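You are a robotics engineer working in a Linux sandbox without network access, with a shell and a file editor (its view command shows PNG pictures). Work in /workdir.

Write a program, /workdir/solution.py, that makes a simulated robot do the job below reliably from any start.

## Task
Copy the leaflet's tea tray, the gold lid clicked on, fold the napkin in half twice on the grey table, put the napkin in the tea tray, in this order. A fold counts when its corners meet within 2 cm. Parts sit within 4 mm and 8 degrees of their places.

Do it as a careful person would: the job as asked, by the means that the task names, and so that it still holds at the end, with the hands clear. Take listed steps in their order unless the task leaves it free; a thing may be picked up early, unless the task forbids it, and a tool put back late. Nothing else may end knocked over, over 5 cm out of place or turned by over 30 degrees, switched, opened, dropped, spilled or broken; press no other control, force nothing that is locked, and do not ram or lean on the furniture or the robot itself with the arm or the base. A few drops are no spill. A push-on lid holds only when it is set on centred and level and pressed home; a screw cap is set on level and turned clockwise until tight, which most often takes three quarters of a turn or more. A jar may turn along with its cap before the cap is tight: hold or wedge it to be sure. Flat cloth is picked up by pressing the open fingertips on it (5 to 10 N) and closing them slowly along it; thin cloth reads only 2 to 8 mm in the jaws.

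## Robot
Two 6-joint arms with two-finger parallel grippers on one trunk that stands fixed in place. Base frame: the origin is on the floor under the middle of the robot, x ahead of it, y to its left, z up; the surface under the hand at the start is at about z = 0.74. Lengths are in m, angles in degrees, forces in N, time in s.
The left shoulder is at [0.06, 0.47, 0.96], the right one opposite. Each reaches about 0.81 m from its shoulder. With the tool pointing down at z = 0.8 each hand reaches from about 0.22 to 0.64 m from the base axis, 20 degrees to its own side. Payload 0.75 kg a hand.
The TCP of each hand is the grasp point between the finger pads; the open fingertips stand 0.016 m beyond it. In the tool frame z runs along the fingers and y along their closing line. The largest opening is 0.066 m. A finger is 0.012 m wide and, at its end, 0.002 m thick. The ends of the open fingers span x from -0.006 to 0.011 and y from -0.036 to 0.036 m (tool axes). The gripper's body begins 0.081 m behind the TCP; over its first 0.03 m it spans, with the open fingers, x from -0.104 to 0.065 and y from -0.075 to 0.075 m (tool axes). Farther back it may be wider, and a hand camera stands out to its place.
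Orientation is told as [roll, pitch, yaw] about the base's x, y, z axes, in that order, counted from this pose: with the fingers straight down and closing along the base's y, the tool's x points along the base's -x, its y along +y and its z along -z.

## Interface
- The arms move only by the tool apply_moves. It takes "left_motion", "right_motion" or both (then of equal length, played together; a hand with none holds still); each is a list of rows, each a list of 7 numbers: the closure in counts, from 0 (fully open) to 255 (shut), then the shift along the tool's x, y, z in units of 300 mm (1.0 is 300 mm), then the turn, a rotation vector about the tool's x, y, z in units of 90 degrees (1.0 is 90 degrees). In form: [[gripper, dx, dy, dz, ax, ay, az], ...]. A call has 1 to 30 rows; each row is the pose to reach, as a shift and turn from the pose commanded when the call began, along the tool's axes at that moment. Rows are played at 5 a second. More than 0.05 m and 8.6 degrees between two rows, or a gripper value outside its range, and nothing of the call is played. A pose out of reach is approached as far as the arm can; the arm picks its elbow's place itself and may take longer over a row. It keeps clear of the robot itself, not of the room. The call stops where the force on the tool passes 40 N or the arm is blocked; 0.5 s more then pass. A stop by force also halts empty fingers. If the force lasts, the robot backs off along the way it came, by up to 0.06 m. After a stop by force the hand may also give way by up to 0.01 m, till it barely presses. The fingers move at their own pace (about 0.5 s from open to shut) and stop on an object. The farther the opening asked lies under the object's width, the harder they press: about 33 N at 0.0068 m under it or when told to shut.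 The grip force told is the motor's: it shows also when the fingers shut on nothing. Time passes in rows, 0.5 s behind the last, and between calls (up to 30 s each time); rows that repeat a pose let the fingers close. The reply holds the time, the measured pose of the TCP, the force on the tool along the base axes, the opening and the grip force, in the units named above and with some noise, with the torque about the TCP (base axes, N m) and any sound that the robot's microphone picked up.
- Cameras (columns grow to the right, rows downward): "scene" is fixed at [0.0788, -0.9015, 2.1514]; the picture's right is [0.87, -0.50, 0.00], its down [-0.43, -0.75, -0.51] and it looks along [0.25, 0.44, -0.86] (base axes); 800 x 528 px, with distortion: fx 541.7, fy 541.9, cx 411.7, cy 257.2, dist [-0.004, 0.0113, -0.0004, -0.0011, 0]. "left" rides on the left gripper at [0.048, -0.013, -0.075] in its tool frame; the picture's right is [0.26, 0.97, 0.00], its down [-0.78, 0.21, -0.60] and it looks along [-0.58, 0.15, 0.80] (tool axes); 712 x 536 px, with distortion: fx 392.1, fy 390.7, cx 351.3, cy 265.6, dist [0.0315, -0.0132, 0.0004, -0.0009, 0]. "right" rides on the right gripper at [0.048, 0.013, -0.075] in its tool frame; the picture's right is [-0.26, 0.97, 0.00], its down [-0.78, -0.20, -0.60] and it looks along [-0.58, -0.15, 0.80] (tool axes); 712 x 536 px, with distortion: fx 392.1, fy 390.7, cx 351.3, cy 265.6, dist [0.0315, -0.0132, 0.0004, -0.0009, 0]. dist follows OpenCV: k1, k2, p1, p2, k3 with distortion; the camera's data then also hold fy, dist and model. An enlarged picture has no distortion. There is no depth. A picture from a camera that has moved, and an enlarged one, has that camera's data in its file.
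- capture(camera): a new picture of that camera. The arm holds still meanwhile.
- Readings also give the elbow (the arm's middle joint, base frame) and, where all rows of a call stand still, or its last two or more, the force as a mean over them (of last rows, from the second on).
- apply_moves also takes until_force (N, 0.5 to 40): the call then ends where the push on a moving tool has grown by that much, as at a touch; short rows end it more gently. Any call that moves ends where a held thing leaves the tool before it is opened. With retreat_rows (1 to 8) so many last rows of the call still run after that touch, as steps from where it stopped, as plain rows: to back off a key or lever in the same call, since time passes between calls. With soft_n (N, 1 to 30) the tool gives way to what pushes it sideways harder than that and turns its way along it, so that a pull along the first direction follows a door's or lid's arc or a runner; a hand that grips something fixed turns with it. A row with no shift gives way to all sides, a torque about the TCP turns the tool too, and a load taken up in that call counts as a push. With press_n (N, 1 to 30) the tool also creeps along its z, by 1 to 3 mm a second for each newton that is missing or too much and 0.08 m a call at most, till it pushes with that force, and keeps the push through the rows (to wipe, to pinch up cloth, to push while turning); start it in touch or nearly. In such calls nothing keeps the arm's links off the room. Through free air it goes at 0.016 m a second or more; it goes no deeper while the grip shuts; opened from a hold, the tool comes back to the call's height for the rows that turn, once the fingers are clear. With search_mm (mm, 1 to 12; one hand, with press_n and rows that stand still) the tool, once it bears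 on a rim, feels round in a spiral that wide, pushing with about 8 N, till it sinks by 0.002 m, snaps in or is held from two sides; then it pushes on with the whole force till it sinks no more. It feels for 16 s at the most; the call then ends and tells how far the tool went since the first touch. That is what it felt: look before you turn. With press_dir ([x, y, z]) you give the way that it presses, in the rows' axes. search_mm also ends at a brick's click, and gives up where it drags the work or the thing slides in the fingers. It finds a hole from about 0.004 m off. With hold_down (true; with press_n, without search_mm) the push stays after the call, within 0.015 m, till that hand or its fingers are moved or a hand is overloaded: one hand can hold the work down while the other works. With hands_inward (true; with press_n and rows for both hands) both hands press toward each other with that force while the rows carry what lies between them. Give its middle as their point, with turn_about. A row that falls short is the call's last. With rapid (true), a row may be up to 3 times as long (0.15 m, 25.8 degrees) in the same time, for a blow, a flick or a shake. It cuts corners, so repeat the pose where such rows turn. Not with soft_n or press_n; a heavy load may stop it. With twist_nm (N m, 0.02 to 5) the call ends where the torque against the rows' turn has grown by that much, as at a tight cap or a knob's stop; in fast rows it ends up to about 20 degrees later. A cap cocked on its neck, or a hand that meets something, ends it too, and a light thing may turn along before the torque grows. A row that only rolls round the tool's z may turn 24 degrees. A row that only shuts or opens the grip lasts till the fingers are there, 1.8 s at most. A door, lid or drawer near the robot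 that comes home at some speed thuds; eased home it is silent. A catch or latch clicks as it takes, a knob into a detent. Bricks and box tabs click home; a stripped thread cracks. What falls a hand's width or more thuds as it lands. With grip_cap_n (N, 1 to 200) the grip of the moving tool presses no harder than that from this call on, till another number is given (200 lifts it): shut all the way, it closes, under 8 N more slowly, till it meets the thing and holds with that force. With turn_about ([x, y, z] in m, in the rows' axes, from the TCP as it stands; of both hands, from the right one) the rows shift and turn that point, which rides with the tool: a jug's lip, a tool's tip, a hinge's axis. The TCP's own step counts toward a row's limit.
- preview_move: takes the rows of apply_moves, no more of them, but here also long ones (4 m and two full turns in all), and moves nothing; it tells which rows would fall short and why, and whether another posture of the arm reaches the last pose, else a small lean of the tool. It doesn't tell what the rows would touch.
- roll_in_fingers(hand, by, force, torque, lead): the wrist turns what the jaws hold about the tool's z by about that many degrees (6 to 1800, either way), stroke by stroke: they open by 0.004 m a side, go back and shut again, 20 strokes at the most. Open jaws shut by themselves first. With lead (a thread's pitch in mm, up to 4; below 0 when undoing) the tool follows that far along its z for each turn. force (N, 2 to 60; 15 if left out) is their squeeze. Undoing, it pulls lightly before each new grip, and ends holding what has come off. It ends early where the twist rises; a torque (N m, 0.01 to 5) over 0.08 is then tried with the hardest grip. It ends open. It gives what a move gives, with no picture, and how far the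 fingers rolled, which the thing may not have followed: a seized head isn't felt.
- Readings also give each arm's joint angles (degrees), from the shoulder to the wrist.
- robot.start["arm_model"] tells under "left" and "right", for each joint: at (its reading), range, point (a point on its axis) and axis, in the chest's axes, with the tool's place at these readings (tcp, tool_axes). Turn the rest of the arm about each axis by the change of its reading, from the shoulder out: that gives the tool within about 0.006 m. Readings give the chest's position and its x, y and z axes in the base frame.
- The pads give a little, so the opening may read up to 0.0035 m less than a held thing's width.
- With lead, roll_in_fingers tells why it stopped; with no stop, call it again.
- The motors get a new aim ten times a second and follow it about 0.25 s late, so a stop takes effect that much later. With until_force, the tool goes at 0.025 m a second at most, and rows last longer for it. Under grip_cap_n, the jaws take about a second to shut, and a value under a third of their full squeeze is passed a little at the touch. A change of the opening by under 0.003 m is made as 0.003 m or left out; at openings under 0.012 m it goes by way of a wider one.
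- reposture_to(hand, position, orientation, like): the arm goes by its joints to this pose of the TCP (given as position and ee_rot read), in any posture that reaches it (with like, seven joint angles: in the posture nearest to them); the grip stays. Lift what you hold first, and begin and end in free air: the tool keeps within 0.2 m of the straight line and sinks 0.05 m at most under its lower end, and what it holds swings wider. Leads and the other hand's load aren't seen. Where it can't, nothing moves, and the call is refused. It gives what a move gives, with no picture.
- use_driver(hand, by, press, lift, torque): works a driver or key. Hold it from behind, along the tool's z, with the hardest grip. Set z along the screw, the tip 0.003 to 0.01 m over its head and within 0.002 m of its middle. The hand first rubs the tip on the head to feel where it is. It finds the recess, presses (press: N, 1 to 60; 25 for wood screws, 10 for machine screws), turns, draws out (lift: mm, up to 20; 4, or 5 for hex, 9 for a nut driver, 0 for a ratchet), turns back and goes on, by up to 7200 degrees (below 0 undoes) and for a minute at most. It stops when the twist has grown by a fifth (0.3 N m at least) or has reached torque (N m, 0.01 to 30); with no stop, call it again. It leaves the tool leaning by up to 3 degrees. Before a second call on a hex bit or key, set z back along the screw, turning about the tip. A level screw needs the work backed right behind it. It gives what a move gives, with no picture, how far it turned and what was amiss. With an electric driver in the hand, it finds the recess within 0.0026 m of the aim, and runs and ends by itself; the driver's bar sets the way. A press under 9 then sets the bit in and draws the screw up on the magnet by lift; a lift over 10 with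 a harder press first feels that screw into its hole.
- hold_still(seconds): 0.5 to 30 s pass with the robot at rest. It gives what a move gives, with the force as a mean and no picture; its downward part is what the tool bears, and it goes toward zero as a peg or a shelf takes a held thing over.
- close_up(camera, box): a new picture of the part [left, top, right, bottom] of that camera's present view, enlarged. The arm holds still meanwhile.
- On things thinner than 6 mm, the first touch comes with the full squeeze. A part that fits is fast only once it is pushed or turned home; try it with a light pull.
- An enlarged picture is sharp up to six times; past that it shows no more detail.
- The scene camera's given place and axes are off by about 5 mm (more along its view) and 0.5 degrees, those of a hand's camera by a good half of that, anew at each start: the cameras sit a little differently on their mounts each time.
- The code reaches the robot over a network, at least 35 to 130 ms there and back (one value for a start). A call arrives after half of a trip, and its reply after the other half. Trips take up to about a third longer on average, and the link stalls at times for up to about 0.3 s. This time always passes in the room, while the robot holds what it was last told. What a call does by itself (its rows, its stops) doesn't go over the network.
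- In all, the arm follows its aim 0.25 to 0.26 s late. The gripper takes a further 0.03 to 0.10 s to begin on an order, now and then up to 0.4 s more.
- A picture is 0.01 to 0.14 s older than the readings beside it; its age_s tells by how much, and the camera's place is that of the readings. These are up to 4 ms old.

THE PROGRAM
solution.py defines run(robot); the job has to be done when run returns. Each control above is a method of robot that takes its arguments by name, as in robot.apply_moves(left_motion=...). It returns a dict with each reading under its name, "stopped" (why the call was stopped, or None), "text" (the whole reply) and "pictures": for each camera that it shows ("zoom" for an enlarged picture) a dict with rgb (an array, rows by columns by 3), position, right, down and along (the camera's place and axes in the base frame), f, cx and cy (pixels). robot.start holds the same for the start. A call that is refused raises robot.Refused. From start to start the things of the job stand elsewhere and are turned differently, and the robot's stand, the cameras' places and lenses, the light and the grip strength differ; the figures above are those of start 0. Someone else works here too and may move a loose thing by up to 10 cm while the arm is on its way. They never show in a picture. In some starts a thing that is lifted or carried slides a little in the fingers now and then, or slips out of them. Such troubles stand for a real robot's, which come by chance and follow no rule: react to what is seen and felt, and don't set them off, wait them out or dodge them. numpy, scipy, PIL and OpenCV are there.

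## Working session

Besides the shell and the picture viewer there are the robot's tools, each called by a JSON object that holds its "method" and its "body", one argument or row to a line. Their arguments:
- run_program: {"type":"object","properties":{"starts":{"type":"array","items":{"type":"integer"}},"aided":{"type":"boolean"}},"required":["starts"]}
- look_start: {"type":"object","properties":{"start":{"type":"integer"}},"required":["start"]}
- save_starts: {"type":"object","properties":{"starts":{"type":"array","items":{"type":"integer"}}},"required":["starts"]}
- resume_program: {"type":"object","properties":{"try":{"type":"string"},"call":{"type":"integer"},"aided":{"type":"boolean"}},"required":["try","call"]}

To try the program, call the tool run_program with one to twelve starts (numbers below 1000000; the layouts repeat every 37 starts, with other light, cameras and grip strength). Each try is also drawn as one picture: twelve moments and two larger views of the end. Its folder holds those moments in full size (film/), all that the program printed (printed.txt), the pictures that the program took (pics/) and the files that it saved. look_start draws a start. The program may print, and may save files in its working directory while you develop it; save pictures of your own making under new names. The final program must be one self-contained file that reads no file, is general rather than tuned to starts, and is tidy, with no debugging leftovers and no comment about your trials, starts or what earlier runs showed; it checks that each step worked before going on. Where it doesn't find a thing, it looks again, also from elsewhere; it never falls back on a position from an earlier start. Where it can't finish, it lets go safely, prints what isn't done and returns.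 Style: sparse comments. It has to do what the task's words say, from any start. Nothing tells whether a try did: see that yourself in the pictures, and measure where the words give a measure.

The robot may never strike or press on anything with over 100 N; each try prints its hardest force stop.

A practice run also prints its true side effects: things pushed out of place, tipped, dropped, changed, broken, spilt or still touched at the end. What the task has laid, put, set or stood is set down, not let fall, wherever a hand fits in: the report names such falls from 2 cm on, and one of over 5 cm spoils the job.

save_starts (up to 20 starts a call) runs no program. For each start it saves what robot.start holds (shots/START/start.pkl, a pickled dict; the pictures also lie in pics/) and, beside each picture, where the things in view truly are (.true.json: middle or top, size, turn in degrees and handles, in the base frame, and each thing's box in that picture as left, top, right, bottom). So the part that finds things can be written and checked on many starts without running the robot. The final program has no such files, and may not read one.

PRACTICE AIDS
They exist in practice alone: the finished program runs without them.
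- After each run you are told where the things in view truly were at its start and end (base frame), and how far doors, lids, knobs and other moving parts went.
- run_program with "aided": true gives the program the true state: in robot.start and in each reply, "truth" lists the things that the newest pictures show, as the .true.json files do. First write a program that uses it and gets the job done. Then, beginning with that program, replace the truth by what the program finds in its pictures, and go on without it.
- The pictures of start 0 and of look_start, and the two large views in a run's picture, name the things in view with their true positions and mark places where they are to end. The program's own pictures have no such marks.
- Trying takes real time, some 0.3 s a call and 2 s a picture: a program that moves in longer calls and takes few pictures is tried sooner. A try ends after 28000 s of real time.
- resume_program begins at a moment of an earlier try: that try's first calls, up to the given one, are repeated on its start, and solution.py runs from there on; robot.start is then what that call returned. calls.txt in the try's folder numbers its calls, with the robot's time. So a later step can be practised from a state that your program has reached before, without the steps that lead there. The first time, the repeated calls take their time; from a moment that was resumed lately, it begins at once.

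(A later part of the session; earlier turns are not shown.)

```bash
cd /workdir; sed -n 1,290p src/d_job.py
```

```text
PARTS_AREA, MIDDLE_AREA = ((0.2, 0.0), (0.84, 0.66)), ((0.2, -0.34), (0.74, 0.06))


def clearance(points, things):
    """The least distance from points to the things, taken as cylinders."""
    least = 1.0
    for thing in things:
        offsets = points - thing.place
        z = offsets @ thing.axis
        out = np.sqrt(np.maximum((offsets ** 2).sum(-1) - z ** 2, 0)) - thing.kind.radius
        up = np.maximum(z - thing.kind.height, -z)
        least = min(least, np.where((out > 0) & (up > 0), np.hypot(out, up), np.maximum(out, up)).min())
    return least


class Held:
    """A part in the fingers, with its pose in the tool frame."""

    def __init__(self, kind, local):
        self.kind, self.local = kind, local

    def seen_from(self, tool):
        return Fit(*compose(tool, self.local), self.kind)

    def tool_for(self, place, axis, axes):
        """The tool's pose, as near the given axes as can be, that stands the part on a place."""
        axes = swing(axes @ self.local[1][:, 2], axis) @ axes
        return place - axes @ self.local[0], axes


class Seat:
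    """A part's place in the tray's frame, how deep the part enters it, and the part that a lid is to sit on."""

    def __init__(self, spot, drop, base=None):
        self.spot, self.drop, self.base = spot, drop, base


class Bench:
    """The two arms and what they know of the table."""

    def __init__(self, robot):
        readings = dict(robot.start)
        self.left, self.right = self.arms = [Arm(robot, readings, side) for side in ("left", "right")]
        self.tray = Thing(None)
        self.loose, self.placed, self.landmarks = [], [], [self.tray]
        self.napkin = None

    def calibrate(self):
        calibrate(self.arms, self.landmarks)

    def doubt(self, arm):
        """How far the tilt of the arm's camera may be off."""
        count = sum(1 if thing.kind else 3 for thing in self.landmarks for look in thing.looks if look[0] is arm)
        return 0.05 if count < 8 else 0.02

    def obstacles(self, but=None):
        return [thing for thing in self.loose + self.placed if thing is not but]

    def on_tray(self, point):
        return self.tray.place + self.tray.axes @ point

    def over_tray(self, points, margin=0.0):
        return np.all(abs((points - self.tray.place) @ self.tray.axes[:, :2]) < TRAY_HALF + margin, -1)

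    def level(self, place):
        """The height of what lies under a place."""
        spot = (place - self.tray.place) @ self.tray.axes[:, :2]
        sunk = np.all((spot > BASIN[0]) & (spot < BASIN[1])) or norm(SOCKETS[:, :2] - spot).min() < 0.005
        return TABLE_Z + self.over_tray(place) * (TRAY_HEIGHT - SOCKET_DEPTH * sunk)

    def free(self, pose, margin=0.01):
        """Whether the open hand at that pose keeps off the things, the tray and the robot's own body."""
        points = pose[0] + hand_points(FULL_OPENING) @ pose[1].T
        above_tray = np.all(points[self.over_tray(points, margin), 2] > TABLE_Z + TRAY_HEIGHT + margin)
        return above_tray and clearance(points, self.obstacles()) > margin and points[:, 0].min() > 0.165

    def route(self, arm, goal, margin=0.014):
        """The lowest way to a pose, up, across and down, that keeps the hand and its load off everything."""
        start, points = arm.pose(), hand_points(FULL_OPENING if arm.held is None else arm.read("opening"))
        if arm.held:
            points = np.vstack([points, arm.held.local[0] + body_points(arm.held.kind) @ arm.held.local[1].T])
        across = np.cross(unit(at(goal[0] - start[0], 0)), UP)
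        middle = turn(turn_vector(goal[1] @ start[1].T) / 2) @ start[1]
        for lift in np.arange(0, 0.2, 0.015):
            for aside in (0, 0.05, -0.05, 0.1, -0.1):
                lows = [TABLE_Z + (0.022 if arm.held else 0.012) + 0.018 * self.over_tray(p, 0.05) - (points @ axes.T)[:, 2].min() + lift for p, axes in (start, goal)]
                ends = [(at(p, max(p[2], *lows)), axes) for p, axes in (start, goal)]
                stops = [ends[0]] + [((ends[0][0] + ends[1][0]) / 2 + aside * across, middle)] * bool(aside) + [ends[1]]
                poses = arm.line(stops[1:], 0.02, stops[0])
                if all(arm.reaches(*pose) and pose[0][0] > 0.23 for pose in poses):
                    if clearance(np.vstack([p + points @ axes.T for p, axes in poses[1:-1] or poses]), self.obstacles()) > margin:
                        return stops[int(norm(ends[0][0] - start[0]) < 0.002):] + [goal] * bool(norm(ends[1][0] - goal[0]) > 1e-6)
        return None

    def travel(self, arm, goal):
        for _ in range(3):
            stops = self.route(arm, goal) or self.route(arm, goal, 0.002)
            if stops is None:
                place, axes = arm.pose()
                stops = [(at(place, max(place[2], 0.95)), axes), self.rest_pose(arm, 0.97), (at(goal[0], max(goal[0][2], 0.95)), goal[1]), goal]
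            stopped = arm.move(*stops)["stopped"]
            self.check_hold(arm)
            if stopped:
                arm.resync()
            if not stopped or norm(arm.pose()[0] - goal[0]) < 0.012:
                return
            if "reach" not in stopped and "left the tool" not in stopped:
                break
        raise Trouble(f"the {arm.side} arm was stopped on its way: {stopped}")

    @staticmethod
    def check_hold(arm):
        if arm.held and arm.read("opening") < arm.held.kind.width * 0.6 - 0.004:
            name, arm.held = arm.held.kind.name, None
            raise Slipped(f"the {name} slipped out")

    @staticmethod
    def rest_pose(arm, z=0.95):
        return np.array([0.42, 0.33 * arm.outward, z]), hand_axes(-20 * arm.outward)

    def other(self, arm):
        return self.right if arm is self.left else self.left

    def park(self, arm):
        if arm.pose()[0][1] * arm.outward < 0.25:
            self.travel(arm, self.rest_pose(arm))

    @staticmethod
    def back_off(arm, height):
        """Lifts the open hand to where it sees what lies under it."""
        place, axes = arm.pose()
        arm.open_to(FULL_OPENING)
        arm.move((place + height * UP - 0.03 * at(axes[:, 2], 0) - 0.012 * axes[:, 0], axes))
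        arm.resync()

    @staticmethod
    def view_pose(arm, point, distance, swivel=0):
        """A pose from which the point shows clear of the fingers, from as straight above as the arm can."""
        ray = unit(np.array([0.002, 0, 0.06]) - arm.camera[0])
        for lean in range(-18, 50, 4):
            axes = hand_axes(arm.bearing(point) + swivel, lean)
            place = point - axes @ (arm.camera[0] + distance * ray)
            if arm.reaches(place, axes, 0.01) and place[0] > 0.24:
                return place, axes
        return None

    def notice(self, view, low, high):
        """Enters the loose parts that a picture shows within an area."""
        doubt, wanted, seen = self.doubt(view.arm), list(PARTS), []
        for thing in self.placed:
            wanted.remove(thing.kind)
        z = TABLE_Z + SOCKET_DEPTH * self.over_tray(at(np.add(low, high) / 2, TABLE_Z), -0.02)
        for fit in view.find_parts(dict.fromkeys(wanted), low, high, z, doubt, self.placed):
            if any(norm((fit.place - thing.place)[:2]) < 0.035 for thing in self.placed):
                continue
            same = [thing for thing in self.loose if thing.kind is fit.kind and thing not in seen]
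            same.sort(key=lambda thing: norm((thing.place - fit.place)[:2]))
            known = same and any(look[0] is view.arm for look in same[0].looks)
            if same and norm((same[0].place - fit.place)[:2]) < 0.004 + 1.6 * doubt * norm(fit.place - view.eye) + 0.015 * (not known):
                thing = same[0]
            else:
                if same and len(same) + sum(thing.kind is fit.kind for thing in seen) >= wanted.count(fit.kind):
                    self.loose.remove(same[0])
                thing = Thing(fit.kind, self.level(fit.place))
                self.loose.append(thing)
                self.landmarks.append(thing)
            thing.seen(view, fit)
            seen.append(thing)
        self.calibrate()
        return seen

    def search(self, arm, low, high, found, distance=0.36):
        """Looks over an area, from the pose that shows most that is unseen, till found() or all is seen."""
        if found():
            return True
        self.park(self.other(arm))
        arm.open_to(FULL_OPENING)
        cells = np.array([(x, y, TABLE_Z + 0.02) for x in np.arange(low[0], high[0], 0.025) for y in np.arange(low[1], high[1], 0.025)])
        need = np.ones(len(cells))
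        poses = [self.view_pose(arm, cell, distance, swivel) for cell in cells[::1 + len(cells) // 65] for swivel in (-35, 0, 35)]
        poses = [pose for pose in poses if pose and self.free(pose) and pose[0][1] * arm.outward > -0.1]
        steep = [unit(compose(pose, arm.camera)[0] - cells)[:, 2] for pose in poses]
        shown = [(arm.margins(pose, cells) > 0.03) * np.clip(3 * sine - 1.6, 0, 0.9) for pose, sine in zip(poses, steep)]
        for _ in range(10):
            if found() or not poses:
                break
            gains = np.array(shown) @ need
            best = int(np.argmax(gains))
            if gains[best] < 4:
                break
            need *= 1 - shown.pop(best)
            self.travel(arm, poses.pop(best))
            self.notice(arm.look(), low, high)
        return bool(found())

    def all_known(self):
        return len(self.loose) + len(self.placed) >= len(PARTS)

    def locate(self, kind):
        def found():
            return [thing for thing in self.loose if thing.kind is kind]

        tray_area = self.tray.place[:2] - TRAY_HALF, self.tray.place[:2] + TRAY_HALF
        for arm, area, distance in ((self.left, PARTS_AREA, 0.36), (self.right, MIDDLE_AREA, 0.3), (self.right, tray_area, 0.25),
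                                    (self.left, PARTS_AREA, 0.22)):
            if self.search(arm, *area, found, distance):
                return min(found(), key=lambda thing: thing.place[1])
        raise GiveUp(f"the {kind.name} was not found standing on the table")

    def find_tray(self):
        arm = self.right
        for point in ((0.45, -0.38), (0.5, -0.28), (0.5, -0.5), (0.38, -0.2), (0.58, -0.4)):
            self.travel(arm, self.view_pose(arm, at(point, TABLE_Z), 0.38))
            view = arm.look()
            fit = view.find_tray(self.doubt(arm))
            if fit and fit.share > 0.6 - 0.02 * len(self.placed) and fit.count > 200:
                break
        else:
            raise GiveUp("the tray was not found")
        if self.tray.looks and norm((fit.place - self.tray.place)[:2]) > 0.008:
            self.tray = Thing(None)
            self.landmarks.append(self.tray)
        self.tray.seen(view, fit)
        self.calibrate()
        for thing in self.placed:
            thing.place = self.on_tray(thing.spot)
        for offset, distance, swivel in (((0.08, -0.06), 0.22, -30), ((0.08, 0.09), 0.2, 25)):
            pose = self.view_pose(arm, self.on_tray(at(offset, TRAY_HEIGHT)), distance, swivel)
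            if pose and self.free(pose) and not arm.held:
                self.travel(arm, pose)
                self.see_tray(arm.look(), 2)

    def see_tray(self, view, slack=1.0):
        things = self.obstacles() + ([view.arm.held.seen_from(view.tool)] if view.arm.held else [])
        mark = self.tray.axes.T @ (view.tool[0] - self.tray.place) * [1, 1, 0]

        def edges(place, axes, eye):
            return tray_edges(place - axes @ mark, axes, eye)

        spread = np.array([0.003, 0.003, 0.002, 0.008, 0.008, 0.01]) * slack
        fit = view.fit(edges, self.on_tray(mark), self.tray.axes, spread, things, TRAY_TINT)
        fit.place = fit.place - fit.axes @ mark
        LOG(f"    tray fit {fit.share:.2f} {fit.count} {np.round((fit.place + fit.axes @ mark - self.on_tray(mark)) * 1000, 1)}")
        if fit.share < 0.45 or fit.count < 30:
            return None
        if fit.count > 100:
            self.tray.seen(view, fit)
            self.calibrate()
        return fit

    @staticmethod
    def grasp_pose(kind, place, axes):
        return place + max(kind.grasp, 0.003 + 0.006 * norm(axes[:2, 2])) * UP - axes @ PINCH, axes

    def grasp_costs(self, arm, kind, place, lean, opening, things):
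        """For each heading at which the hand can hold the part at that place: (cost, heading)."""
        points, costs = hand_points(opening), []
        for swivel in range(-120, 121, 10):
            tool, axes = self.grasp_pose(kind, place, hand_axes(arm.bearing(place) + swivel, lean))
            if arm.reaches(tool, axes, 0.003) and arm.reaches(tool + 0.04 * UP, axes, 0.002):
                hand = tool + points @ axes.T
                room = clearance(np.vstack([hand, hand + 0.025 * UP, hand - 0.03 * axes[:, 2]]), things)
                if room > 0.001 and hand[points[:, 2] < 0, 2].min() > TABLE_Z + 0.008:
                    tight = max(0.016 - room, 0) / 0.003
                    straight = max(0.45 - inverse(arm.side, tool, axes)[4], 0) / 0.1
                    stretch = max(arm.span(tool, axes) - 0.57, 0) / 0.015 + 3 * (not arm.reaches(tool, axes, 0.008))
                    costs.append((tight ** 2 + straight ** 2 + stretch ** 2 + (swivel / 60) ** 2, arm.bearing(place) + swivel))
        return costs

    def plan(self, arm, thing, goals):
        """The hand's axes for taking the part, the goal to set it on, from a list of (place, cost), and the axes there."""
        kind, things, best = thing.kind, self.obstacles(thing), None
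        for lean in range(0, 51, 5):
            if best and best[0] < (lean / 14) ** 2:
                break
            takes = self.grasp_costs(arm, kind, thing.place, lean, min(kind.width + 0.02, FULL_OPENING), things)
            for place, cost in goals if takes else ():
                near = [other for other in things if norm((other.place - place)[:2]) > 0.01]
                for put, heading in self.grasp_costs(arm, kind, place, lean, kind.width + 0.006, near):
                    total = (lean / 14) ** 2 + min(takes)[0] + cost + put
                    if best is None or total < best[0]:
                        best = total, hand_axes(min(takes)[1], lean), place, hand_axes(heading, lean)
        return best and best[1:]

    def on_napkin(self, place):
        """How far inside the flat napkin's edges a place lies."""
        return cross(unit(np.roll(self.napkin, -1, 0) - self.napkin), place[:2] - self.napkin).min()
```

```bash
cd /workdir; sed -n 290,540p src/d_job.py
```

```text
    def spots(self, but=None):
        """Free places between the arms where a part can wait for the right hand, with their costs."""
        spots = []
        for x in self.tray.place[0] - TRAY_HALF[0] + np.arange(0.012, 0.24, 0.02):
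            for y in np.arange(-0.15, 0.1, 0.015):
                place = at((x, y), TABLE_Z)
                room, inside = clearance(place[None] + 0.005 * UP, self.obstacles(but)), self.on_napkin(place)
                left, right = (max(norm((place - arm.shoulder)[:2]) - 0.55, 0) for arm in self.arms)
                if room > 0.07 and not self.over_tray(place, 0.05):
                    cost = (right / 0.025) ** 2 + 30 * max(0.13 - room, 0) + 30 * max(0.35 - x, 0) + 20 * (abs(inside) < 0.04) + 3 * (inside > 0)
                    spots.append((cost + (left / 0.04) ** 2, place + 0.0015 * (inside > 0) * UP, cost))
        return [spot[1:] for spot in sorted(spots, key=lambda spot: spot[0])[:30:2]]

    def puckers(self, kind, place):
        """Whether the part must not be pressed down: the gold lid's thin rim would gather the cloth into the fingers."""
        return kind is GOLD_LID and self.on_napkin(place) > -0.03 and not self.over_tray(place)

    def see_held(self, view, slack=1.0):
        held = view.arm.held
        guess = held.seen_from(view.tool)
        fit = view.fit_part(held.kind, guess.place, guess.axis, np.array([0.002, 0.002, 0.002, 0.04, 0.04, 0]) * slack)
        if fit.share < 0.5 and slack < 2:
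            self.see_held(view, 3)
        elif fit.share > 0.4:
            held.local = relative(view.tool, (fit.place, fit.axes))
        LOG(f"    held {held.kind.name} share {fit.share:.2f} n {fit.count} moved {np.round((fit.place - guess.place) * 1000, 1)} tilt {np.round(np.degrees(fit.axis[:2]), 1)}")

    def take(self, arm, thing, goals):
        """Picks the part up, and returns the goal and the hand's axes for setting it down."""
        kind = thing.kind
        arm.open_to(FULL_OPENING)
        for _ in range(4):
            plan = self.plan(arm, thing, goals)
            if not plan:
                raise Trouble(f"the {arm.side} hand cannot get at the {kind.name}")
            tool, axes = self.grasp_pose(kind, thing.place, plan[0])
            above = max(kind.height - kind.grasp + 0.022, 0.04) * UP - 0.03 * at(axes[:, 2], 0) - 0.012 * axes[:, 0]
            self.travel(arm, arm.drawn_in(tool + above, axes))
            arm.resync()
            expected = thing.place
            seen = self.notice(arm.look(), expected[:2] - 0.13, expected[:2] + 0.13)
            same = [other for other in seen if other.kind is kind and (other is thing or thing not in self.loose)]
            if not same:
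                self.loose = [other for other in self.loose if other is not thing]
                raise Trouble(f"the {kind.name} is not where it was")
            thing = same[0]
            LOG(f"  take {kind.name} {arm.side} lean {np.degrees(np.arccos(-axes[2, 2])):.0f} off {np.round((thing.last_seen()[0] - expected) * 1000, 1)}")
            hand = tool + hand_points(kind.width) @ axes.T
            if norm((thing.place - expected)[:2]) < 0.012 and clearance(hand, self.obstacles(thing)) > 0:
                self.loose.remove(thing)
                self.grasp(arm, kind, thing.last_seen()[0], axes)
                return plan[1:]
        raise Trouble(f"the {kind.name} does not stay put")

    def grasp(self, arm, kind, place, axes):
        rising = self.puckers(kind, place)
        tool, axes = self.grasp_pose(kind, place - 0.001 * rising * UP, axes)
        arm.open_to(kind.width + 0.02)
        over = tool + (kind.height - kind.grasp + 0.005) * UP
        arm.move((over, axes), step=0.015)
        arm.settle(over, axes, 0.0015, 2)
        arm.move((tool, axes), step=0.012)
        arm.settle(tool, axes, 0.0015, 2)
        if arm.pose()[0][2] - tool[2] > 0.003:
            arm.move((tool, axes), step=0.003)
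        if rising:
            arm.creep_up(2)
        shift, turned_axes = relative(arm.pose(), (place, np.eye(3)))
        LOG(f"    before closing {np.round((arm.pose()[0] - tool) * 1000, 1)} {rising}")
        arm.open_to(0)
        if rising:
            arm.creep_up(4)
        else:
            arm.set_opening(0)
        LOG(f"    opening {arm.read('opening')} miss {np.round(axes.T @ (arm.pose()[0] - tool) * 1000, 1)}")
        if abs(arm.read("opening") + 0.0015 - kind.width) > 0.005:
            raise Slipped(f"the grasp missed the {kind.name}")
        arm.held = Held(kind, (shift - [0, (shift + turned_axes[:, 2] * kind.grasp)[1], 0], turned_axes))
        arm.move((tool + 0.015 * UP, axes), step=0.01)
        self.check_hold(arm)

    def let_go(self, arm, kind, extra):
        """Opens a little, and lifts the hand clear of the part."""
        (place, axes), rise = arm.pose(), kind.height - kind.grasp + 0.008
        arm.relax()
        arm.set_opening(kind.width + extra)
        arm.held = None
        arm.move((place + rise * UP, axes), step=0.012)
        self.back_off(arm, max(0.022, 0.045 - rise))

    def set_down(self, arm, place, axes):
        held = arm.held
        tool, axes = held.tool_for(place, UP, axes)
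        self.travel(arm, (tool + 0.022 * UP, axes))
        self.see_held(arm.look())
        tool, axes = held.tool_for(place, UP, axes)
        arm.move((tool + 0.006 * UP, axes), (tool + (0.003 if self.puckers(held.kind, place) else -0.0025) * UP, axes), step=0.004)
        self.check_hold(arm)
        LOG(f"    set down {np.round((arm.pose()[0] - tool) * 1000, 1)} F {arm.read('wrist_force')}")
        thing = Thing(held.kind, self.level(place))
        thing.place = at(held.seen_from(arm.pose()).place, thing.z)
        self.let_go(arm, held.kind, 0.014)
        self.loose.append(thing)
        self.landmarks.append(thing)
        self.notice(arm.look(), place[:2] - 0.05, place[:2] + 0.05)

    def check_tray(self, arm, axes):
        """Looks from over the basin whether the tray still stands where it did."""
        self.travel(arm, arm.held.tool_for(self.on_tray([-0.03, 0, TRAY_HEIGHT + 0.022]), UP, axes))
        view = arm.look()
        self.see_held(view)
        if not self.see_tray(view, 2):
            self.find_tray()

    def see_seat(self, view, seat, part, guess):
        """Where the seat shows past the part that is over it: by the part that it is on, or else by the tray."""
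        if seat.base:
            fit = view.fit_part(seat.base.kind, seat.base.place, UP, [0.003, 0.003, 0.0015, 0.008, 0.008, 0], self.obstacles(seat.base) + [part])
            LOG(f"    base fit {fit.share:.2f} {fit.count} {np.round((fit.place - seat.base.place) * 1000, 1)}")
            return fit.place + fit.axis * (seat.spot - seat.base.spot)[2] if fit.share > 0.45 and fit.count > 24 else guess
        fit = self.see_tray(view)
        return compose(view.arm.pose(), relative(view.tool, (fit.place + fit.axes @ seat.spot, fit.axes)))[0] if fit else guess

    def lower_into(self, arm, seat, axes):
        held, goal, drop = arm.held, self.on_tray(seat.spot), seat.drop
        tool, axes = held.tool_for(goal, UP, axes)
        self.travel(arm, (tool + (drop + 0.019) * UP, axes))
        for gap in (0.005, 0.003, 0.003):
            view = arm.look()
            self.see_held(view)
            goal = self.see_seat(view, seat, held.seen_from(view.tool), goal)
            tool, axes = held.tool_for(goal, UP, axes)
            miss = held.seen_from(arm.pose()).place - goal
            LOG(f"    over seat {np.round(miss * 1000, 1)}")
            if gap < 0.005 and norm(miss[:2]) < 0.001:
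                break
            arm.settle(tool + (drop + gap) * UP, axes, 0.0006)
            self.check_hold(arm)
        arm.move((tool - 0.004 * UP, axes), step=0.003)
        self.check_hold(arm)
        LOG(f"    seated {np.round((arm.pose()[0] - tool) * 1000, 1)} F {arm.read('wrist_force')}")
        if arm.pose()[0][2] - tool[2] > drop / 2:
            arm.feel([[arm.grip] + [0] * 6] * 3, press_n=10, search_mm=4, press_dir=(axes.T @ -UP).tolist())
            LOG(f"    searched {np.round((arm.pose()[0] - tool) * 1000, 1)}")

    @staticmethod
    def click_home(arm):
        for force in (14, 21, 28):
            if not arm.snapped:
                press({arm: force})
                LOG(f"    pressed {force} {arm.snapped} {np.round(arm.tips() * 1000, 1)} F {arm.read('wrist_force')}")

    def press_on_top(self, arm, thing):
        top, axes = thing.place + thing.kind.height * UP, arm.pose()[1]
        arm.open_to(0.012)
        glide([{arm: (top + 0.02 * UP, axes)}, {arm: (top + 0.002 * UP, axes)}], 0.008)
        self.click_home(arm)
        self.back_off(arm, 0.045)

    def inspect(self, arm, kind, seat):
        """Where the part that was let go over its seat shows, or None; and how it lies off the seat, in the tray's frame."""
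        view, mark, goal = arm.look(), Thing(kind).mark, self.on_tray(seat.spot)
        goal = self.see_seat(view, seat, Fit(goal, np.eye(3), kind), goal)
        view.update()
        beside = [other for other in self.obstacles() if norm((other.place - goal)[:2]) > 0.02]
        for slack in (1, 4):
            fit = view.fit_part(kind, goal, UP, np.array([0.002, 0.002, 0.003, 0.04, 0.04, 0]) * slack, beside)
            off = self.tray.axes.T @ (fit.place + fit.axes @ mark - goal) - mark
            LOG(f"    after {kind.name} share {fit.share:.2f} n {fit.count} off {np.round(off * 1000, 1)} tilt {np.round(np.degrees(fit.axis[:2]), 1)}")
            if fit.share > 0.45 and fit.count > 20:
                return fit, off
        return None, None

    def seat(self, arm, seat, axes):
        """Sets the held part on its seat, and takes it up again as long as it does not sit there."""
        kind, arm.snapped = arm.held.kind, False
        self.check_tray(arm, axes)
        for again in range(4):
            try:
                self.lower_into(arm, seat, axes)
                if kind is GOLD_LID and arm.synced:
                    self.click_home(arm)
            except Slipped as trouble:
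                print(trouble)
            self.let_go(arm, kind, 0.008)
            fit, off = self.inspect(arm, kind, seat)
            if fit is None or norm(off[:2]) > 0.02:
                raise Slipped(f"the {kind.name} is not on its seat")
            within = 0.003 + 0.001 * again if kind is POT_LID else 0.008
            if norm(off[:2]) < within and off[2] < 0.0045 and norm(fit.axis[:2]) < 0.12 or arm.snapped:
                thing = Thing(kind)
                thing.spot = seat.spot + np.clip(off, -0.001, 0.001) * [1, 1, 0]
                thing.place = self.on_tray(thing.spot)
                if kind is GOLD_LID and not arm.snapped:
                    self.press_on_top(arm, fit)
                if kind is not GOLD_LID or arm.snapped:
                    self.placed.append(thing)
                    return thing
            if again < 3:
                self.grasp(arm, kind, fit.place, axes)
        raise GiveUp(f"the {kind.name} does not go home")

    def install(self, kind, seat):
        """Brings a part to its seat. If the right hand cannot reach it, the left one first sets it nearer."""
        for _ in range(10):
            thing, arm = self.locate(kind), self.right
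            goals, where = [(self.on_tray(seat.spot), 0)], thing.place[:2]
            try:
                if norm((thing.place - arm.shoulder)[:2]) < 0.63 and self.plan(arm, thing, goals):
                    self.park(self.left)
                    return self.seat(arm, seat, self.take(arm, thing, goals)[1])
                self.park(arm)
                arm = self.left
                self.set_down(arm, *self.take(arm, thing, self.spots(thing)))
            except Trouble as trouble:
                print(trouble)
                if arm.held:
                    self.put_aside(arm)
                if isinstance(trouble, Slipped):
                    where = arm.tips()[:2]
                    arm.set_opening(FULL_OPENING)
                    arm.move((arm.pose()[0] + 0.03 * UP, arm.pose()[1]))
                    self.back_off(arm, 0.04)
                    self.notice(arm.look(), where - 0.13, where + 0.13)
                self.search(arm, where - 0.16, where + 0.16, self.all_known, 0.25)
        raise GiveUp(f"the {kind.name} is not in its place")

    def put_aside(self, arm):
        place = self.on_tray(at(BASIN.mean(0), TRAY_HEIGHT - SOCKET_DEPTH)) if arm is self.right else self.spots()[0][0]
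        self.set_down(arm, place, hand_axes(arm.bearing(place), np.degrees(np.arccos(-arm.pose()[1][2, 2]))))

    def survey(self):
        for arm in self.arms:
            arm.resync()
        self.find_tray()
        self.search(self.left, *PARTS_AREA, lambda: self.all_known() and self.doubt(self.left) < 0.03)

    def lay_tray(self):
        sockets = [Seat(at(socket, TRAY_HEIGHT - SOCKET_DEPTH), SOCKET_DEPTH) for socket in SOCKETS]
        cup = self.install(CUP, sockets[0])
        self.install(CUP, sockets[1])
        self.install(STRAINER, Seat(cup.spot + 0.028 * UP, 0.026))
        pot = self.install(POT, sockets[2])
        caddy = self.install(CADDY, sockets[3])
        self.install(POT_LID, Seat(pot.spot + 0.068 * UP, 0.007, pot))
        self.install(GOLD_LID, Seat(caddy.spot + 0.056 * UP, 0.011, caddy))
```

```bash
cd /workdir; cat src/e_cloth.py
```

```text
CLOTH_Z, CELL, SIDE = TABLE_Z + 0.002, 0.002, 0.343
CLOTH_AREA = (0.12, -0.72), (0.82, 0.42)
RIDGE_OPENING = 0.053
X, Y = np.eye(2)


def turned(vector, degrees):
    return about_z(np.radians(degrees))[:2, :2] @ vector


def heading_of(vector):
    return np.degrees(np.arctan2(vector[1], vector[0]))


def rolled(axes, degrees):
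    return turn(np.radians([degrees, 0, 0])) @ axes


def orange(view, colours, redder=0.1):
    tones = np.log((colours + 5) / (view.arm.grey + 5))
    return (tones[..., 0] - tones[..., 2] > 0.5) & (tones[..., 0] - tones[..., 1] > redder) & (colours[..., 0] > 30)


def edge_beyond(view, point, out, z, span=0.008):
    """How far beyond the point the cloth ends, or None if that does not show."""
    steps = np.arange(-0.02, 0.02, 0.0004)
    points = point + np.linspace(-span, span, 9)[:, None, None] * turned(out, 90) + steps[:, None] * out
    pixels = view.project(np.dstack([points, np.full(points.shape[:2], z)]))
    cloth, shown = orange(view, view.sample(pixels)), view.shows(pixels)
    ends = cloth[:, :-1] & ~cloth[:, 1:] & shown[:, :-1] & shown[:, 1:]
    found = [steps[np.flatnonzero(line)[-1]] + 0.0002 for line in ends if line.any()]
    return np.median(found) if len(found) > 2 else None


def cloth_before_fingers(view, offsets):
    """How far the cloth reaches out from the fingertips toward the camera, at offsets along their closing line."""
    place, axes = view.tool
    steps, tip = np.arange(-0.006, 0.025, 0.0004), place + axes @ [0.0086, 0, 0.015]
    points = tip + np.multiply.outer(offsets, at(unit(axes[:2, 1]), 0))[:, None] + steps[:, None] * at(unit(axes[:2, 0]), 0)
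    colours = view.sample(view.project(points))
    return np.where(orange(view, colours) & (colours[..., 0] > 45), steps, steps[0]).max(1)


def attempt(step, tries=4):
    for _ in range(tries - 1):
        try:
            return step()
        except Trouble as trouble:
            print(trouble)
    return step()


class Outline:
    """The napkin's outline on the table or in the tray, gathered from pictures."""

    def __init__(self, bench, in_tray=False):
        self.bench, self.in_tray, self.votes = bench, in_tray, 0
        self.rim, self.unseen = np.zeros((0, 2)), np.zeros((0, 2))

    def add(self, view):
        z = CLOTH_Z + 0.008 * self.in_tray
        points, colours, shown = view.from_above(z, *CLOTH_AREA, CELL)
        rays = unit(view.eye - points)
        slopes = rays / rays[..., 2:]
        if self.in_tray:
            cloth = orange(view, colours, 0.33) & self.bench.over_tray(points, 0.04)
        else:
            cloth = orange(view, colours) & ~self.bench.over_tray(points, 0.004) & ~self.bench.over_tray(points + TRAY_HEIGHT * slopes, 0.004)
        for thing in self.bench.obstacles():
            offsets, flat = (thing.place - points)[..., :2], slopes[..., :2]
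            heights = np.clip((offsets * flat).sum(2) / (norm(flat) ** 2 + 1e-9), 0, thing.place[2] + thing.kind.height - z)
            shown &= norm(offsets - flat * heights[..., None]) > thing.kind.radius + 0.004
        shown &= rays[..., 2] > 0.5
        self.votes = self.votes + np.where(cloth, 1, -1) * shown * (rays[..., 2] / norm(view.eye - points)) ** 3
        blobs = cv2.morphologyEx((self.votes > 0).astype(np.uint8), cv2.MORPH_OPEN, np.ones((3, 3)))
        contours = cv2.findContours(blobs, cv2.RETR_EXTERNAL, cv2.CHAIN_APPROX_NONE)[0]
        contours = [c for c in contours if points[c[:, 0, 1], c[:, 0, 0], 0].min() < 0.62 and len(c) > 30]
        if contours:
            columns, rows = max(contours, key=cv2.contourArea)[:, 0].T
            self.rim = points[rows, columns, :2]
            self.unseen = self.rim[cv2.dilate((self.votes == 0).astype(np.uint8), np.ones((5, 5)))[rows, columns] > 0]

    def box(self):
        """The axes of the smallest rectangle around it, the first one roughly ahead, and its size along them."""
        axes = about_z(np.radians((cv2.minAreaRect(self.rim.astype(np.float32))[2] + 45) % 90 - 45))[:2, :2]
        return axes, np.ptp(self.rim @ axes, axis=0)

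    def corners(self):
        """Near right, far right, far left and near left."""
        return self.rim[np.argmax(self.rim @ self.box()[0] @ box_corners((-1, -1), (1, 1)).T, 0)]

    def corner_near(self, corner, middle):
        near = self.rim[norm(self.rim - corner) < 0.04]
        found = near[np.argmax(near @ (corner - middle))] if len(near) else None
        return None if found is None or np.any(norm(self.unseen - found) < 0.008) else found


class Napkin:
    """Folds the napkin and lays it in the tray. Each fold is made by lifting the cloth at its midline till both halves
    hang, and laying them down together."""

    def __init__(self, bench):
        self.bench, self.arms, self.left, self.right = bench, bench.arms, bench.left, bench.right
        self.floor = {arm: CLOTH_Z for arm in self.arms}
        self.middle = self.crease = self.outline = None

    def look_at(self, arm, points, heading, outline):
        """Adds a picture that shows the points, from as near and as steep as can be."""
        points, best = np.c_[points, [CLOTH_Z] * len(points)], None
        middle = points.mean(0)
        for distance in (0.16, 0.2, 0.25, 0.3, 0.36, 0.42):
            for swivel in range(-120, 121, 15):
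                pose = self.bench.view_pose(arm, middle, distance, swivel)
                if pose and self.bench.free(pose):
                    rays = compose(pose, arm.camera)[0] - points
                    cost = 200 * max(0.025 - arm.margins(pose, points).min(), 0) + 5 * (norm(rays) ** 2 / rays[:, 2]).max()
                    cost += abs(arm.bearing(middle) + swivel - heading) / 150
                    if best is None or cost < best[0]:
                        best = cost, pose
        if best:
            arm.open_to(FULL_OPENING)
            self.bench.travel(arm, best[1])
            arm.resync()
            outline.add(arm.look())
        return outline

    def complete(self, outline, looks=8):
        """Looks wherever the outline is still unseen."""
        guesses = [(0.4, 0.1), (0.4, -0.1), (0.55, 0.0), (0.3, 0.0), (0.45, 0.25), (0.5, -0.2), (0.3, 0.2), (0.6, 0.15)]
        for swivel, guess in zip([0, 0, 30, -30, 50, -50, 15, -15][:looks], guesses):
            if len(outline.rim) and len(outline.unseen) < 6:
                break
            near = (norm(outline.unseen[:, None] - outline.unseen) < 0.08).sum(1)
            point = at(outline.unseen[np.argmax(near)] if len(near) else guess, CLOTH_Z)
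            arm = self.left if point[1] > 0.03 else self.right
            self.bench.park(self.bench.other(arm))
            arm.open_to(FULL_OPENING)
            poses = (self.bench.view_pose(arm, point, distance, angle) for distance in (0.36, 0.25) for angle in (swivel, 0))
            self.bench.travel(arm, next((pose for pose in poses if pose and self.bench.free(pose)), self.bench.rest_pose(arm)))
            outline.add(arm.look())
        if not len(outline.rim):
            raise GiveUp("the napkin was not found")
        return outline

    def find(self):
        self.bench.napkin = self.complete(Outline(self.bench), 5).corners()
        self.middle = self.bench.napkin.mean(0)
        LOG('napkin', (self.bench.napkin * 1000).round().tolist())

    def above(self, poses, height):
        return {arm: (at(point, self.floor[arm] + height), axes) for arm, (point, axes) in poses.items()}

    def approach(self, poses, opening, height):
        for arm, (tips, axes) in self.above(poses, height).items():
            arm.open_to(opening)
            self.bench.travel(arm, (tips - axes @ PINCH, axes))
            arm.resync()

    def edge_shift(self, arm, point, out, within):
        """How far outward of the expected point the hovering hand sees the cloth's edge."""
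        shift = edge_beyond(arm.look(), point, out, self.floor[arm], 0.016)
        LOG('  edge', arm.side, shift and round(shift * 1000, 1))
        if shift is None or abs(shift) > within:
            raise Trouble("the napkin is not where it was")
        return shift

    def touch_down(self, poses, forces):
        glide([self.above(poses, 0.009)], 0.01)
        for arm, (tips, axes) in self.above(poses, 0.006).items():
            arm.settle(tips - axes @ PINCH, axes, 0.001, 2)
        glide([self.above(poses, 0.001)], 0.003)
        press({arm: forces[arm] for arm in poses})

    def lift(self, arms, height, shift=(0, 0)):
        glide([self.above({arm: (arm.tips()[:2] + shift, arm.pose()[1]) for arm in arms}, height)], 0.007)
        for arm in arms:
            arm.resync()

    def withdraw(self):
        for arm in self.arms:
            arm.open_to(FULL_OPENING)
            arm.resync()
        glide([{arm: (arm.tips() + [0.02, 0.05 * arm.outward, 0.05], arm.pose()[1]) for arm in self.arms}], 0.025)

    @staticmethod
    def work_jaws(forces, opening, still=(0, 0)):
        """Slowly moves the pressed fingertips to an opening. The finger that lies toward `still` stays where it is."""
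        for _ in range(5):
            start, end = max(arm.read("opening") for arm in forces), max(opening, 0.014)
            widths = np.r_[np.linspace(start, end, 2 + int(abs(start - end) / 0.0052)) if abs(start - end) > 0.004 else [], opening]
            shifts = (start - np.r_[widths[1:], opening]) / 2 + 0.003 * np.sign(start - opening)
            poses = {arm: forward(arm.side, arm.aim) for arm in forces}
            plans = {arm: [inverse(arm.side, place + shift * at(still, 0), axes) for shift in shifts] for arm, (place, axes) in poses.items()}
            stopped = send(plans, widths)["stopped"]
            if not stopped or "reach" in stopped:
                break
            for arm in forces:
                arm.open_to(min(other.read("opening") for other in forces))
            press(forces)
        for arm in forces:
            arm.open_to(opening)

    def undo_pinch(self, forces, why, opening=RIDGE_OPENING, still=(0, 0)):
        press(forces)
        self.work_jaws(forces, opening, still)
        self.lift(list(forces), 0.05)
        raise Trouble(why)

    def lay(self, pose, way, pace):
        """Runs the hands briskly along a way of (ahead, height), so that the hanging cloth trails out flat behind them."""
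        for arm in self.arms:
            arm.resync()
        run = np.r_[0, np.cumsum(norm(np.diff(way, axis=0)))]
        marks = np.r_[np.linspace(0, run[-1] - 0.012, 1 + int(np.ceil((run[-1] - 0.012) / pace)))[1:], run[-1] - 0.003, run[-1]]
        stops = [pose(np.interp(mark, run, way[:, 0]), np.interp(mark, run, way[:, 1]), mark / run[-1]) for mark in marks]
        plans = {arm: arm.aims_for([arm.drawn_in(tips - axes @ PINCH, axes) for tips, axes in (stop[arm] for stop in stops)]) for arm in self.arms}
        if send(plans, rapid=True)["stopped"]:
            glide(stops[-1:], 0.02)

    def side_axes(self, arm, point, heading, lean):
        """Axes leaning toward a heading, by as much more as the reach needs."""
        for more in range(0, 26, 2):
            axes = hand_axes(heading, lean + more)
            if arm.reaches(at(point, CLOTH_Z) - axes @ PINCH, axes, 0.007):
                break
        return axes

    def side_middle(self, arm, corners, heading):
        """The middle of the edge on the hand's side, as that hand sees it from close by."""
        expected = corners[2:] if arm is self.left else corners[:2]
        outline, found = self.look_at(arm, expected, heading, Outline(self.bench)), []
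        for corner in expected:
            seen = outline.corner_near(corner, corners.mean(0))
            if seen is None:
                seen = self.look_at(arm, [corner], heading, Outline(self.bench)).corner_near(corner, corners.mean(0))
            if seen is None or norm(seen - corner) > 0.025:
                raise Trouble("the napkin is not where it was")
            found.append(seen)
        LOG('  corners', arm.side, ((found - expected) * 1000).round().tolist(), round(norm(found[0] - found[1]) * 1000))
        return np.mean(found, 0)

    def pinch_flat(self):
        """Pinches up the flat napkin's midline at its left and right edges."""
        corners = self.complete(Outline(self.bench)).corners()
        along, poses = unit(corners[1] + corners[2] - corners[0] - corners[3]), {}
        outs = {arm: arm.outward * turned(along, 90) for arm in self.arms}
        for arm, out in outs.items():
            self.bench.park(self.bench.other(arm))
            point = self.side_middle(arm, corners, heading_of(-out)) - 0.015 * out
            poses[arm] = point, self.side_axes(arm, point, heading_of(-out), 14)
        self.approach(poses, RIDGE_OPENING, 0.03)
        for arm, out in outs.items():
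            self.edge_shift(arm, poses[arm][0] + 0.015 * out, out, 0.009)
        forces = dict.fromkeys(self.arms, 7)
        self.touch_down(poses, forces)
        self.work_jaws(forces, 0)
        LOG('PINCH 1', [arm.read('opening') for arm in self.arms], [np.round(arm.tips() * 1000).tolist() for arm in self.arms])
        if min(arm.read("opening") for arm in self.arms) < 0.0006:
            self.undo_pinch(forces, "the napkin's midline was not caught")
        for arm, (_, axes) in poses.items():
            self.floor[arm] = arm.tips()[2] - 0.001 - 0.005 * abs(axes[2, 0])
        return min(corners[:, 0].min(), self.bench.tray.place[0] - TRAY_HALF[0])

    def fold_once(self):
        near = max(0.275, attempt(self.pinch_flat) - 0.008)
        half = norm(self.left.tips() - self.right.tips()) / 2 + 0.0015
        self.middle = np.array([near + SIDE / 4, 0.05])

        def pose(ahead, height, share=0.0):
            tilt = about_y(np.radians(8 * max(2 * share - 1, 0)))
            return {arm: arm.tilted(at(self.middle + [ahead - 0.131, arm.outward * half], self.floor[arm] + height),
                                    tilt @ hand_axes(-90 * arm.outward, 14), -X) for arm in self.arms}

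        self.lift(self.arms, 0.02)
        glide([{arm: arm.tilted(at(arm.tips(), TABLE_Z + 0.187), arm.pose()[1], X) for arm in self.arms}], 0.012)
        glide([pose(0, 0.185), pose(0, 0.165)], 0.012)
        self.lay(pose, np.array([(0, 0.165), (0.085, 0.151), (0.125, 0.122), (0.17, 0.072), (0.215, 0.014)]), 0.04)
        send({arm: [arm.aim] for arm in self.arms}, [0.018])
        glide([pose(0.239, 0.018, 1), pose(0.243, 0.04)], 0.008)
        self.withdraw()
        self.bench.park(self.left)

    def see_strip(self):
        """The middles of the once folded napkin's open edge and crease, and the direction of its length."""
        outline = Outline(self.bench)
        self.bench.park(self.left)
        self.look_at(self.right, self.middle + box_corners((-0.086, -0.172), (0.086, -0.02)), 30, outline)
        self.bench.park(self.right)
        self.look_at(self.left, self.middle + box_corners((-0.086, -0.02), (0.086, 0.172)), 0, outline)
        corners = self.complete(outline).corners()
        self.middle, along = corners.mean(0), unit(corners[2] + corners[3] - corners[0] - corners[1])
        depths, lengths = (outline.rim - self.middle) @ turned(along, -90), (outline.rim - self.middle) @ along
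        size = outline.box()[1]
        LOG('  strip', (size * 1000).round(), round(heading_of(along)), (self.middle * 1000).round()); GAPS('FOLD 1')
        if size[0] > SIDE / 2 + 0.06 or abs(size[1] - SIDE) > 0.06:
            raise GiveUp("the first fold went wrong")
        middles = []
        for side in (-1, 1):
            edge = np.median(depths[(abs(lengths) < 0.03) & (depths * side > 0)])
            ends = lengths[abs(depths - edge + side * 0.028) < 0.008]
            middles.append(self.middle + edge * turned(along, -90) + (ends.max() + ends.min()) / 2 * along)
        LOG('  skew', round((middles[1] - middles[0]) @ along * 1000, 1))
        return *middles, along

    def pinch_strip(self):
        """Pinches up the strip's midline at the crease, and so near the open edge that the fingers drag both layers."""
        left, right = self.arms
        near, far, along = self.see_strip()
        across, forces = turned(along, -90), {left: 9, right: 7}
        poses = {left: (far - V['li'] * across + V['dl'] * along, hand_axes(heading_of(across), 6)),
                 right: (near + (V['in'] + 0.0022) * across + V['dr'] * along, hand_axes(heading_of(across) + 2, 40))}
        self.approach(poses, RIDGE_OPENING, 0.025)
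        shift, touching = self.edge_shift(right, near, -across, 0.012), self.arms
        for again in (True, True, False):
            poses[right] = poses[right][0] - shift * across, poses[right][1]
            self.touch_down({arm: poses[arm] for arm in touching}, forces)
            insets = cloth_before_fingers(right.look(), np.array([-1, 1]) * (right.read("opening") / 2 - 0.003))
            LOG('  inset', (insets * 1000).round(1))
            shift, touching = np.clip(insets.mean() - V['in'] - 0.0005, -0.004, 0.004), [right]
            if not again or abs(shift) < 0.0016:
                break
            self.lift(touching, 0.012)
        LOG('  pressed', [((a.tips()[:2] - poses[a][0]) * 1000).round(1).tolist() for a in self.arms])
        self.work_jaws(forces, 0)
        reaches = cloth_before_fingers(right.look(), np.array([-12, 12, -3, -1.5, 0, 1.5, 3]) / 1000)
        GAPS('2 pinched'); LOG('  notch', (reaches * 1000).round(), [arm.read('opening') for arm in self.arms], [((a.tips()[:2] - poses[a][0]) * 1000).round(1).tolist() for a in self.arms])
        if V.pop('force_undo', 0): self.undo_pinch(forces, "forced")  #D
        if reaches[:2].min() - reaches[2:].min() < 0.004 or min(arm.read("opening") for arm in self.arms) < 0.0006:
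            self.undo_pinch(forces, "the fingers did not catch both layers")

    def fold_again(self):
        attempt(self.pinch_strip, 5)
        left, right = self.arms
        half = norm(left.tips() - right.tips()) / 2 - 0.001
        x, start, end = right.tips()[0] + half, (left.tips() + right.tips())[1] / 2, 0.02

        def pose(ahead, height, share=0.0):
            y = end + 0.215 - ahead
            axes = {left: rolled(hand_axes(0, np.interp(y, (0.02, 0.12), (16, 6))), V['lt'] * share), right: rolled(hand_axes(0, 40), V['rt'] * share)}
            return {arm: arm.tilted(np.array([x + arm.outward * half, y, self.floor[arm] + height]), axes[arm], Y) for arm in self.arms}

        self.lift(self.arms, 0.02)
        ahead = end + 0.215 - start
        glide([pose(ahead, 0.05), pose(ahead - 0.01, 0.12), pose(ahead - 0.02, 0.19)], 0.012)
        right.look(); GAPS('2 hang0')  #D
        glide([pose(0, 0.186), pose(0, 0.168)], 0.012)
        self.lay(pose, np.array([(0, 0.168), (0.095, 0.144), (0.132, 0.119), (0.17, 0.072), (0.215, 0.016)]), 0.045)
        glide([pose(0.211, 0.009, 1)], 0.004)
        self.crease, self.middle = (left.tips() + right.tips())[1] / 2, np.array([x, end + 0.07])
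        send({arm: [arm.aim] for arm in self.arms}, [0.024])
        glide([pose(0.211, 0.05)], 0.008)
        self.withdraw()
        self.see_square()

    def see_square(self):
        self.bench.park(self.right)
        self.outline = self.complete(self.look_at(self.left, self.middle + box_corners((-0.1, -0.1), (0.1, 0.1)), -50, Outline(self.bench)))
        self.middle = self.outline.corners().mean(0)
        self.bench.park(self.left)
        LOG('  square', (self.outline.box()[1] * 1000).round(), ((self.outline.corners() - [0, self.crease]) * 1000).round().tolist()); GAPS('FOLD 2')

    def pinch_square(self):
        """Pinches the last crease: the inner finger holds all layers down while the outer one sweeps the crease up to it."""
        arm, rim = self.right, self.outline.rim
        x = self.outline.corners()[:2, 0].mean()
        edge = np.array([x, rim[abs(rim[:, 0] - x) < 0.02, 1].min()])
        opening = V['stand'] + V['gap']
        point = np.array([x, np.clip(self.crease, edge[1], edge[1] + 0.024) + V['stand'] - opening / 2])
        poses, forces = {arm: (point, rolled(self.side_axes(arm, point, 0, 20), 2))}, {arm: V['F']}
        self.approach(poses, opening, 0.05)
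        LOG('  crease edge', round((self.crease - edge[1]) * 1000))
        try:
            self.edge_shift(arm, edge, -Y, 0.016)
            self.touch_down(poses, forces)
            self.work_jaws(forces, 0, Y)
            LOG('PINCH 3', arm.read('opening')); arm.look(); GAPS('3 pinched')
            if arm.read("opening") < 0.0006:
                self.undo_pinch(forces, "the folded napkin was not caught", opening, Y)
        except Trouble:
            self.see_square()
            raise

    def put_in_tray(self):
        """Draws the folded napkin by its last crease over the rim into the basin."""
        attempt(self.pinch_square)
        arm, tray, xs = self.right, self.bench.tray, self.outline.rim[:, 0]
        x = BASIN[:, 0].mean() + 0.004 + np.clip(arm.tips()[0] - (xs.min() + xs.max()) / 2, -0.005, 0.015)

        def pose(y, height, roll):
            return {arm: arm.tilted(self.bench.on_tray([x, y, height]), tray.axes @ rolled(hand_axes(0, 8), roll), Y)}

        self.lift([arm], 0.02)
        self.lift([arm], V['H'] - 0.002, -0.01 * Y)
        before = min(TRAY_HALF[1] + 0.03, arm.tips()[1] - tray.place[1] - 0.05)
        glide([pose(before, V['H'], 5), pose(0.09, V['H'] + 0.003, 5), pose(-0.03, V['H'] - 0.002, 5), pose(-0.07, 0.02, 15)], 0.01)
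        arm.look(); GAPS('3 laid')  #D
        arm.set_opening(0.018)
        glide([pose(-0.095, 0.03, 15), pose(-0.105, 0.08, 15)], 0.008)
        self.square_up()

    def see_in_tray(self):
        """The napkin's outline in the tray's frame."""
        tray, outline = self.bench.tray, Outline(self.bench, True)
        points = tray.place[:2] + box_corners(BASIN[0] + [0, 0.07], BASIN[1]) @ tray.axes[:2, :2].T
        for heading in (20, 70, -30):
            self.look_at(self.right, points, heading, outline)
            if len(outline.rim) and len(outline.unseen) < 6:
                break
            points = outline.unseen[::5] if len(outline.unseen) else points
        if not len(outline.rim):
            raise GiveUp("the napkin is not in the tray")
        rim = (outline.rim - tray.place[:2]) @ tray.axes[:2, :2]
        LOG('  in tray', ((rim.min(0) - BASIN[0]) * 1000).round(), ((rim.max(0) - BASIN[1]) * 1000).round(), (outline.box()[1] * 1000).round(), len(outline.unseen)); GAPS('IN TRAY')
        return rim

    def square_up(self):
        """Slides the napkin's loose edges against the basin's wall, which evens out the layers."""
        arm, rim = self.right, self.see_in_tray()
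        low, high = rim.min(0), rim.max(0)
        start = np.array([low[0] + V['wx'], high[1] - 0.055])
        goal = start + [BASIN[:, 0].mean() - (low[0] + high[0]) / 2, BASIN[1, 1] - high[1] + V['push']]
        self.floor[arm] = TABLE_Z + 0.008
        poses = {arm: (self.bench.on_tray(at(start, 0))[:2], hand_axes(20, 6))}
        self.approach(poses, 0.012, 0.04)
        glide([self.above(poses, 0.012), self.above(poses, 0.003)], 0.008)
        press({arm: 4})
        for _ in range(2):
            (place, axes), shift = forward(arm.side, arm.aim), at((self.bench.on_tray(at(goal, 0)) - arm.tips())[:2], 0)
            count = 2 + int(norm(shift) / 0.008)
            play({arm: [inverse(arm.side, place + share * shift, axes) for share in np.arange(1, count + 1) / count]})
        self.lift([arm], 0.06)
        self.see_in_tray()
```

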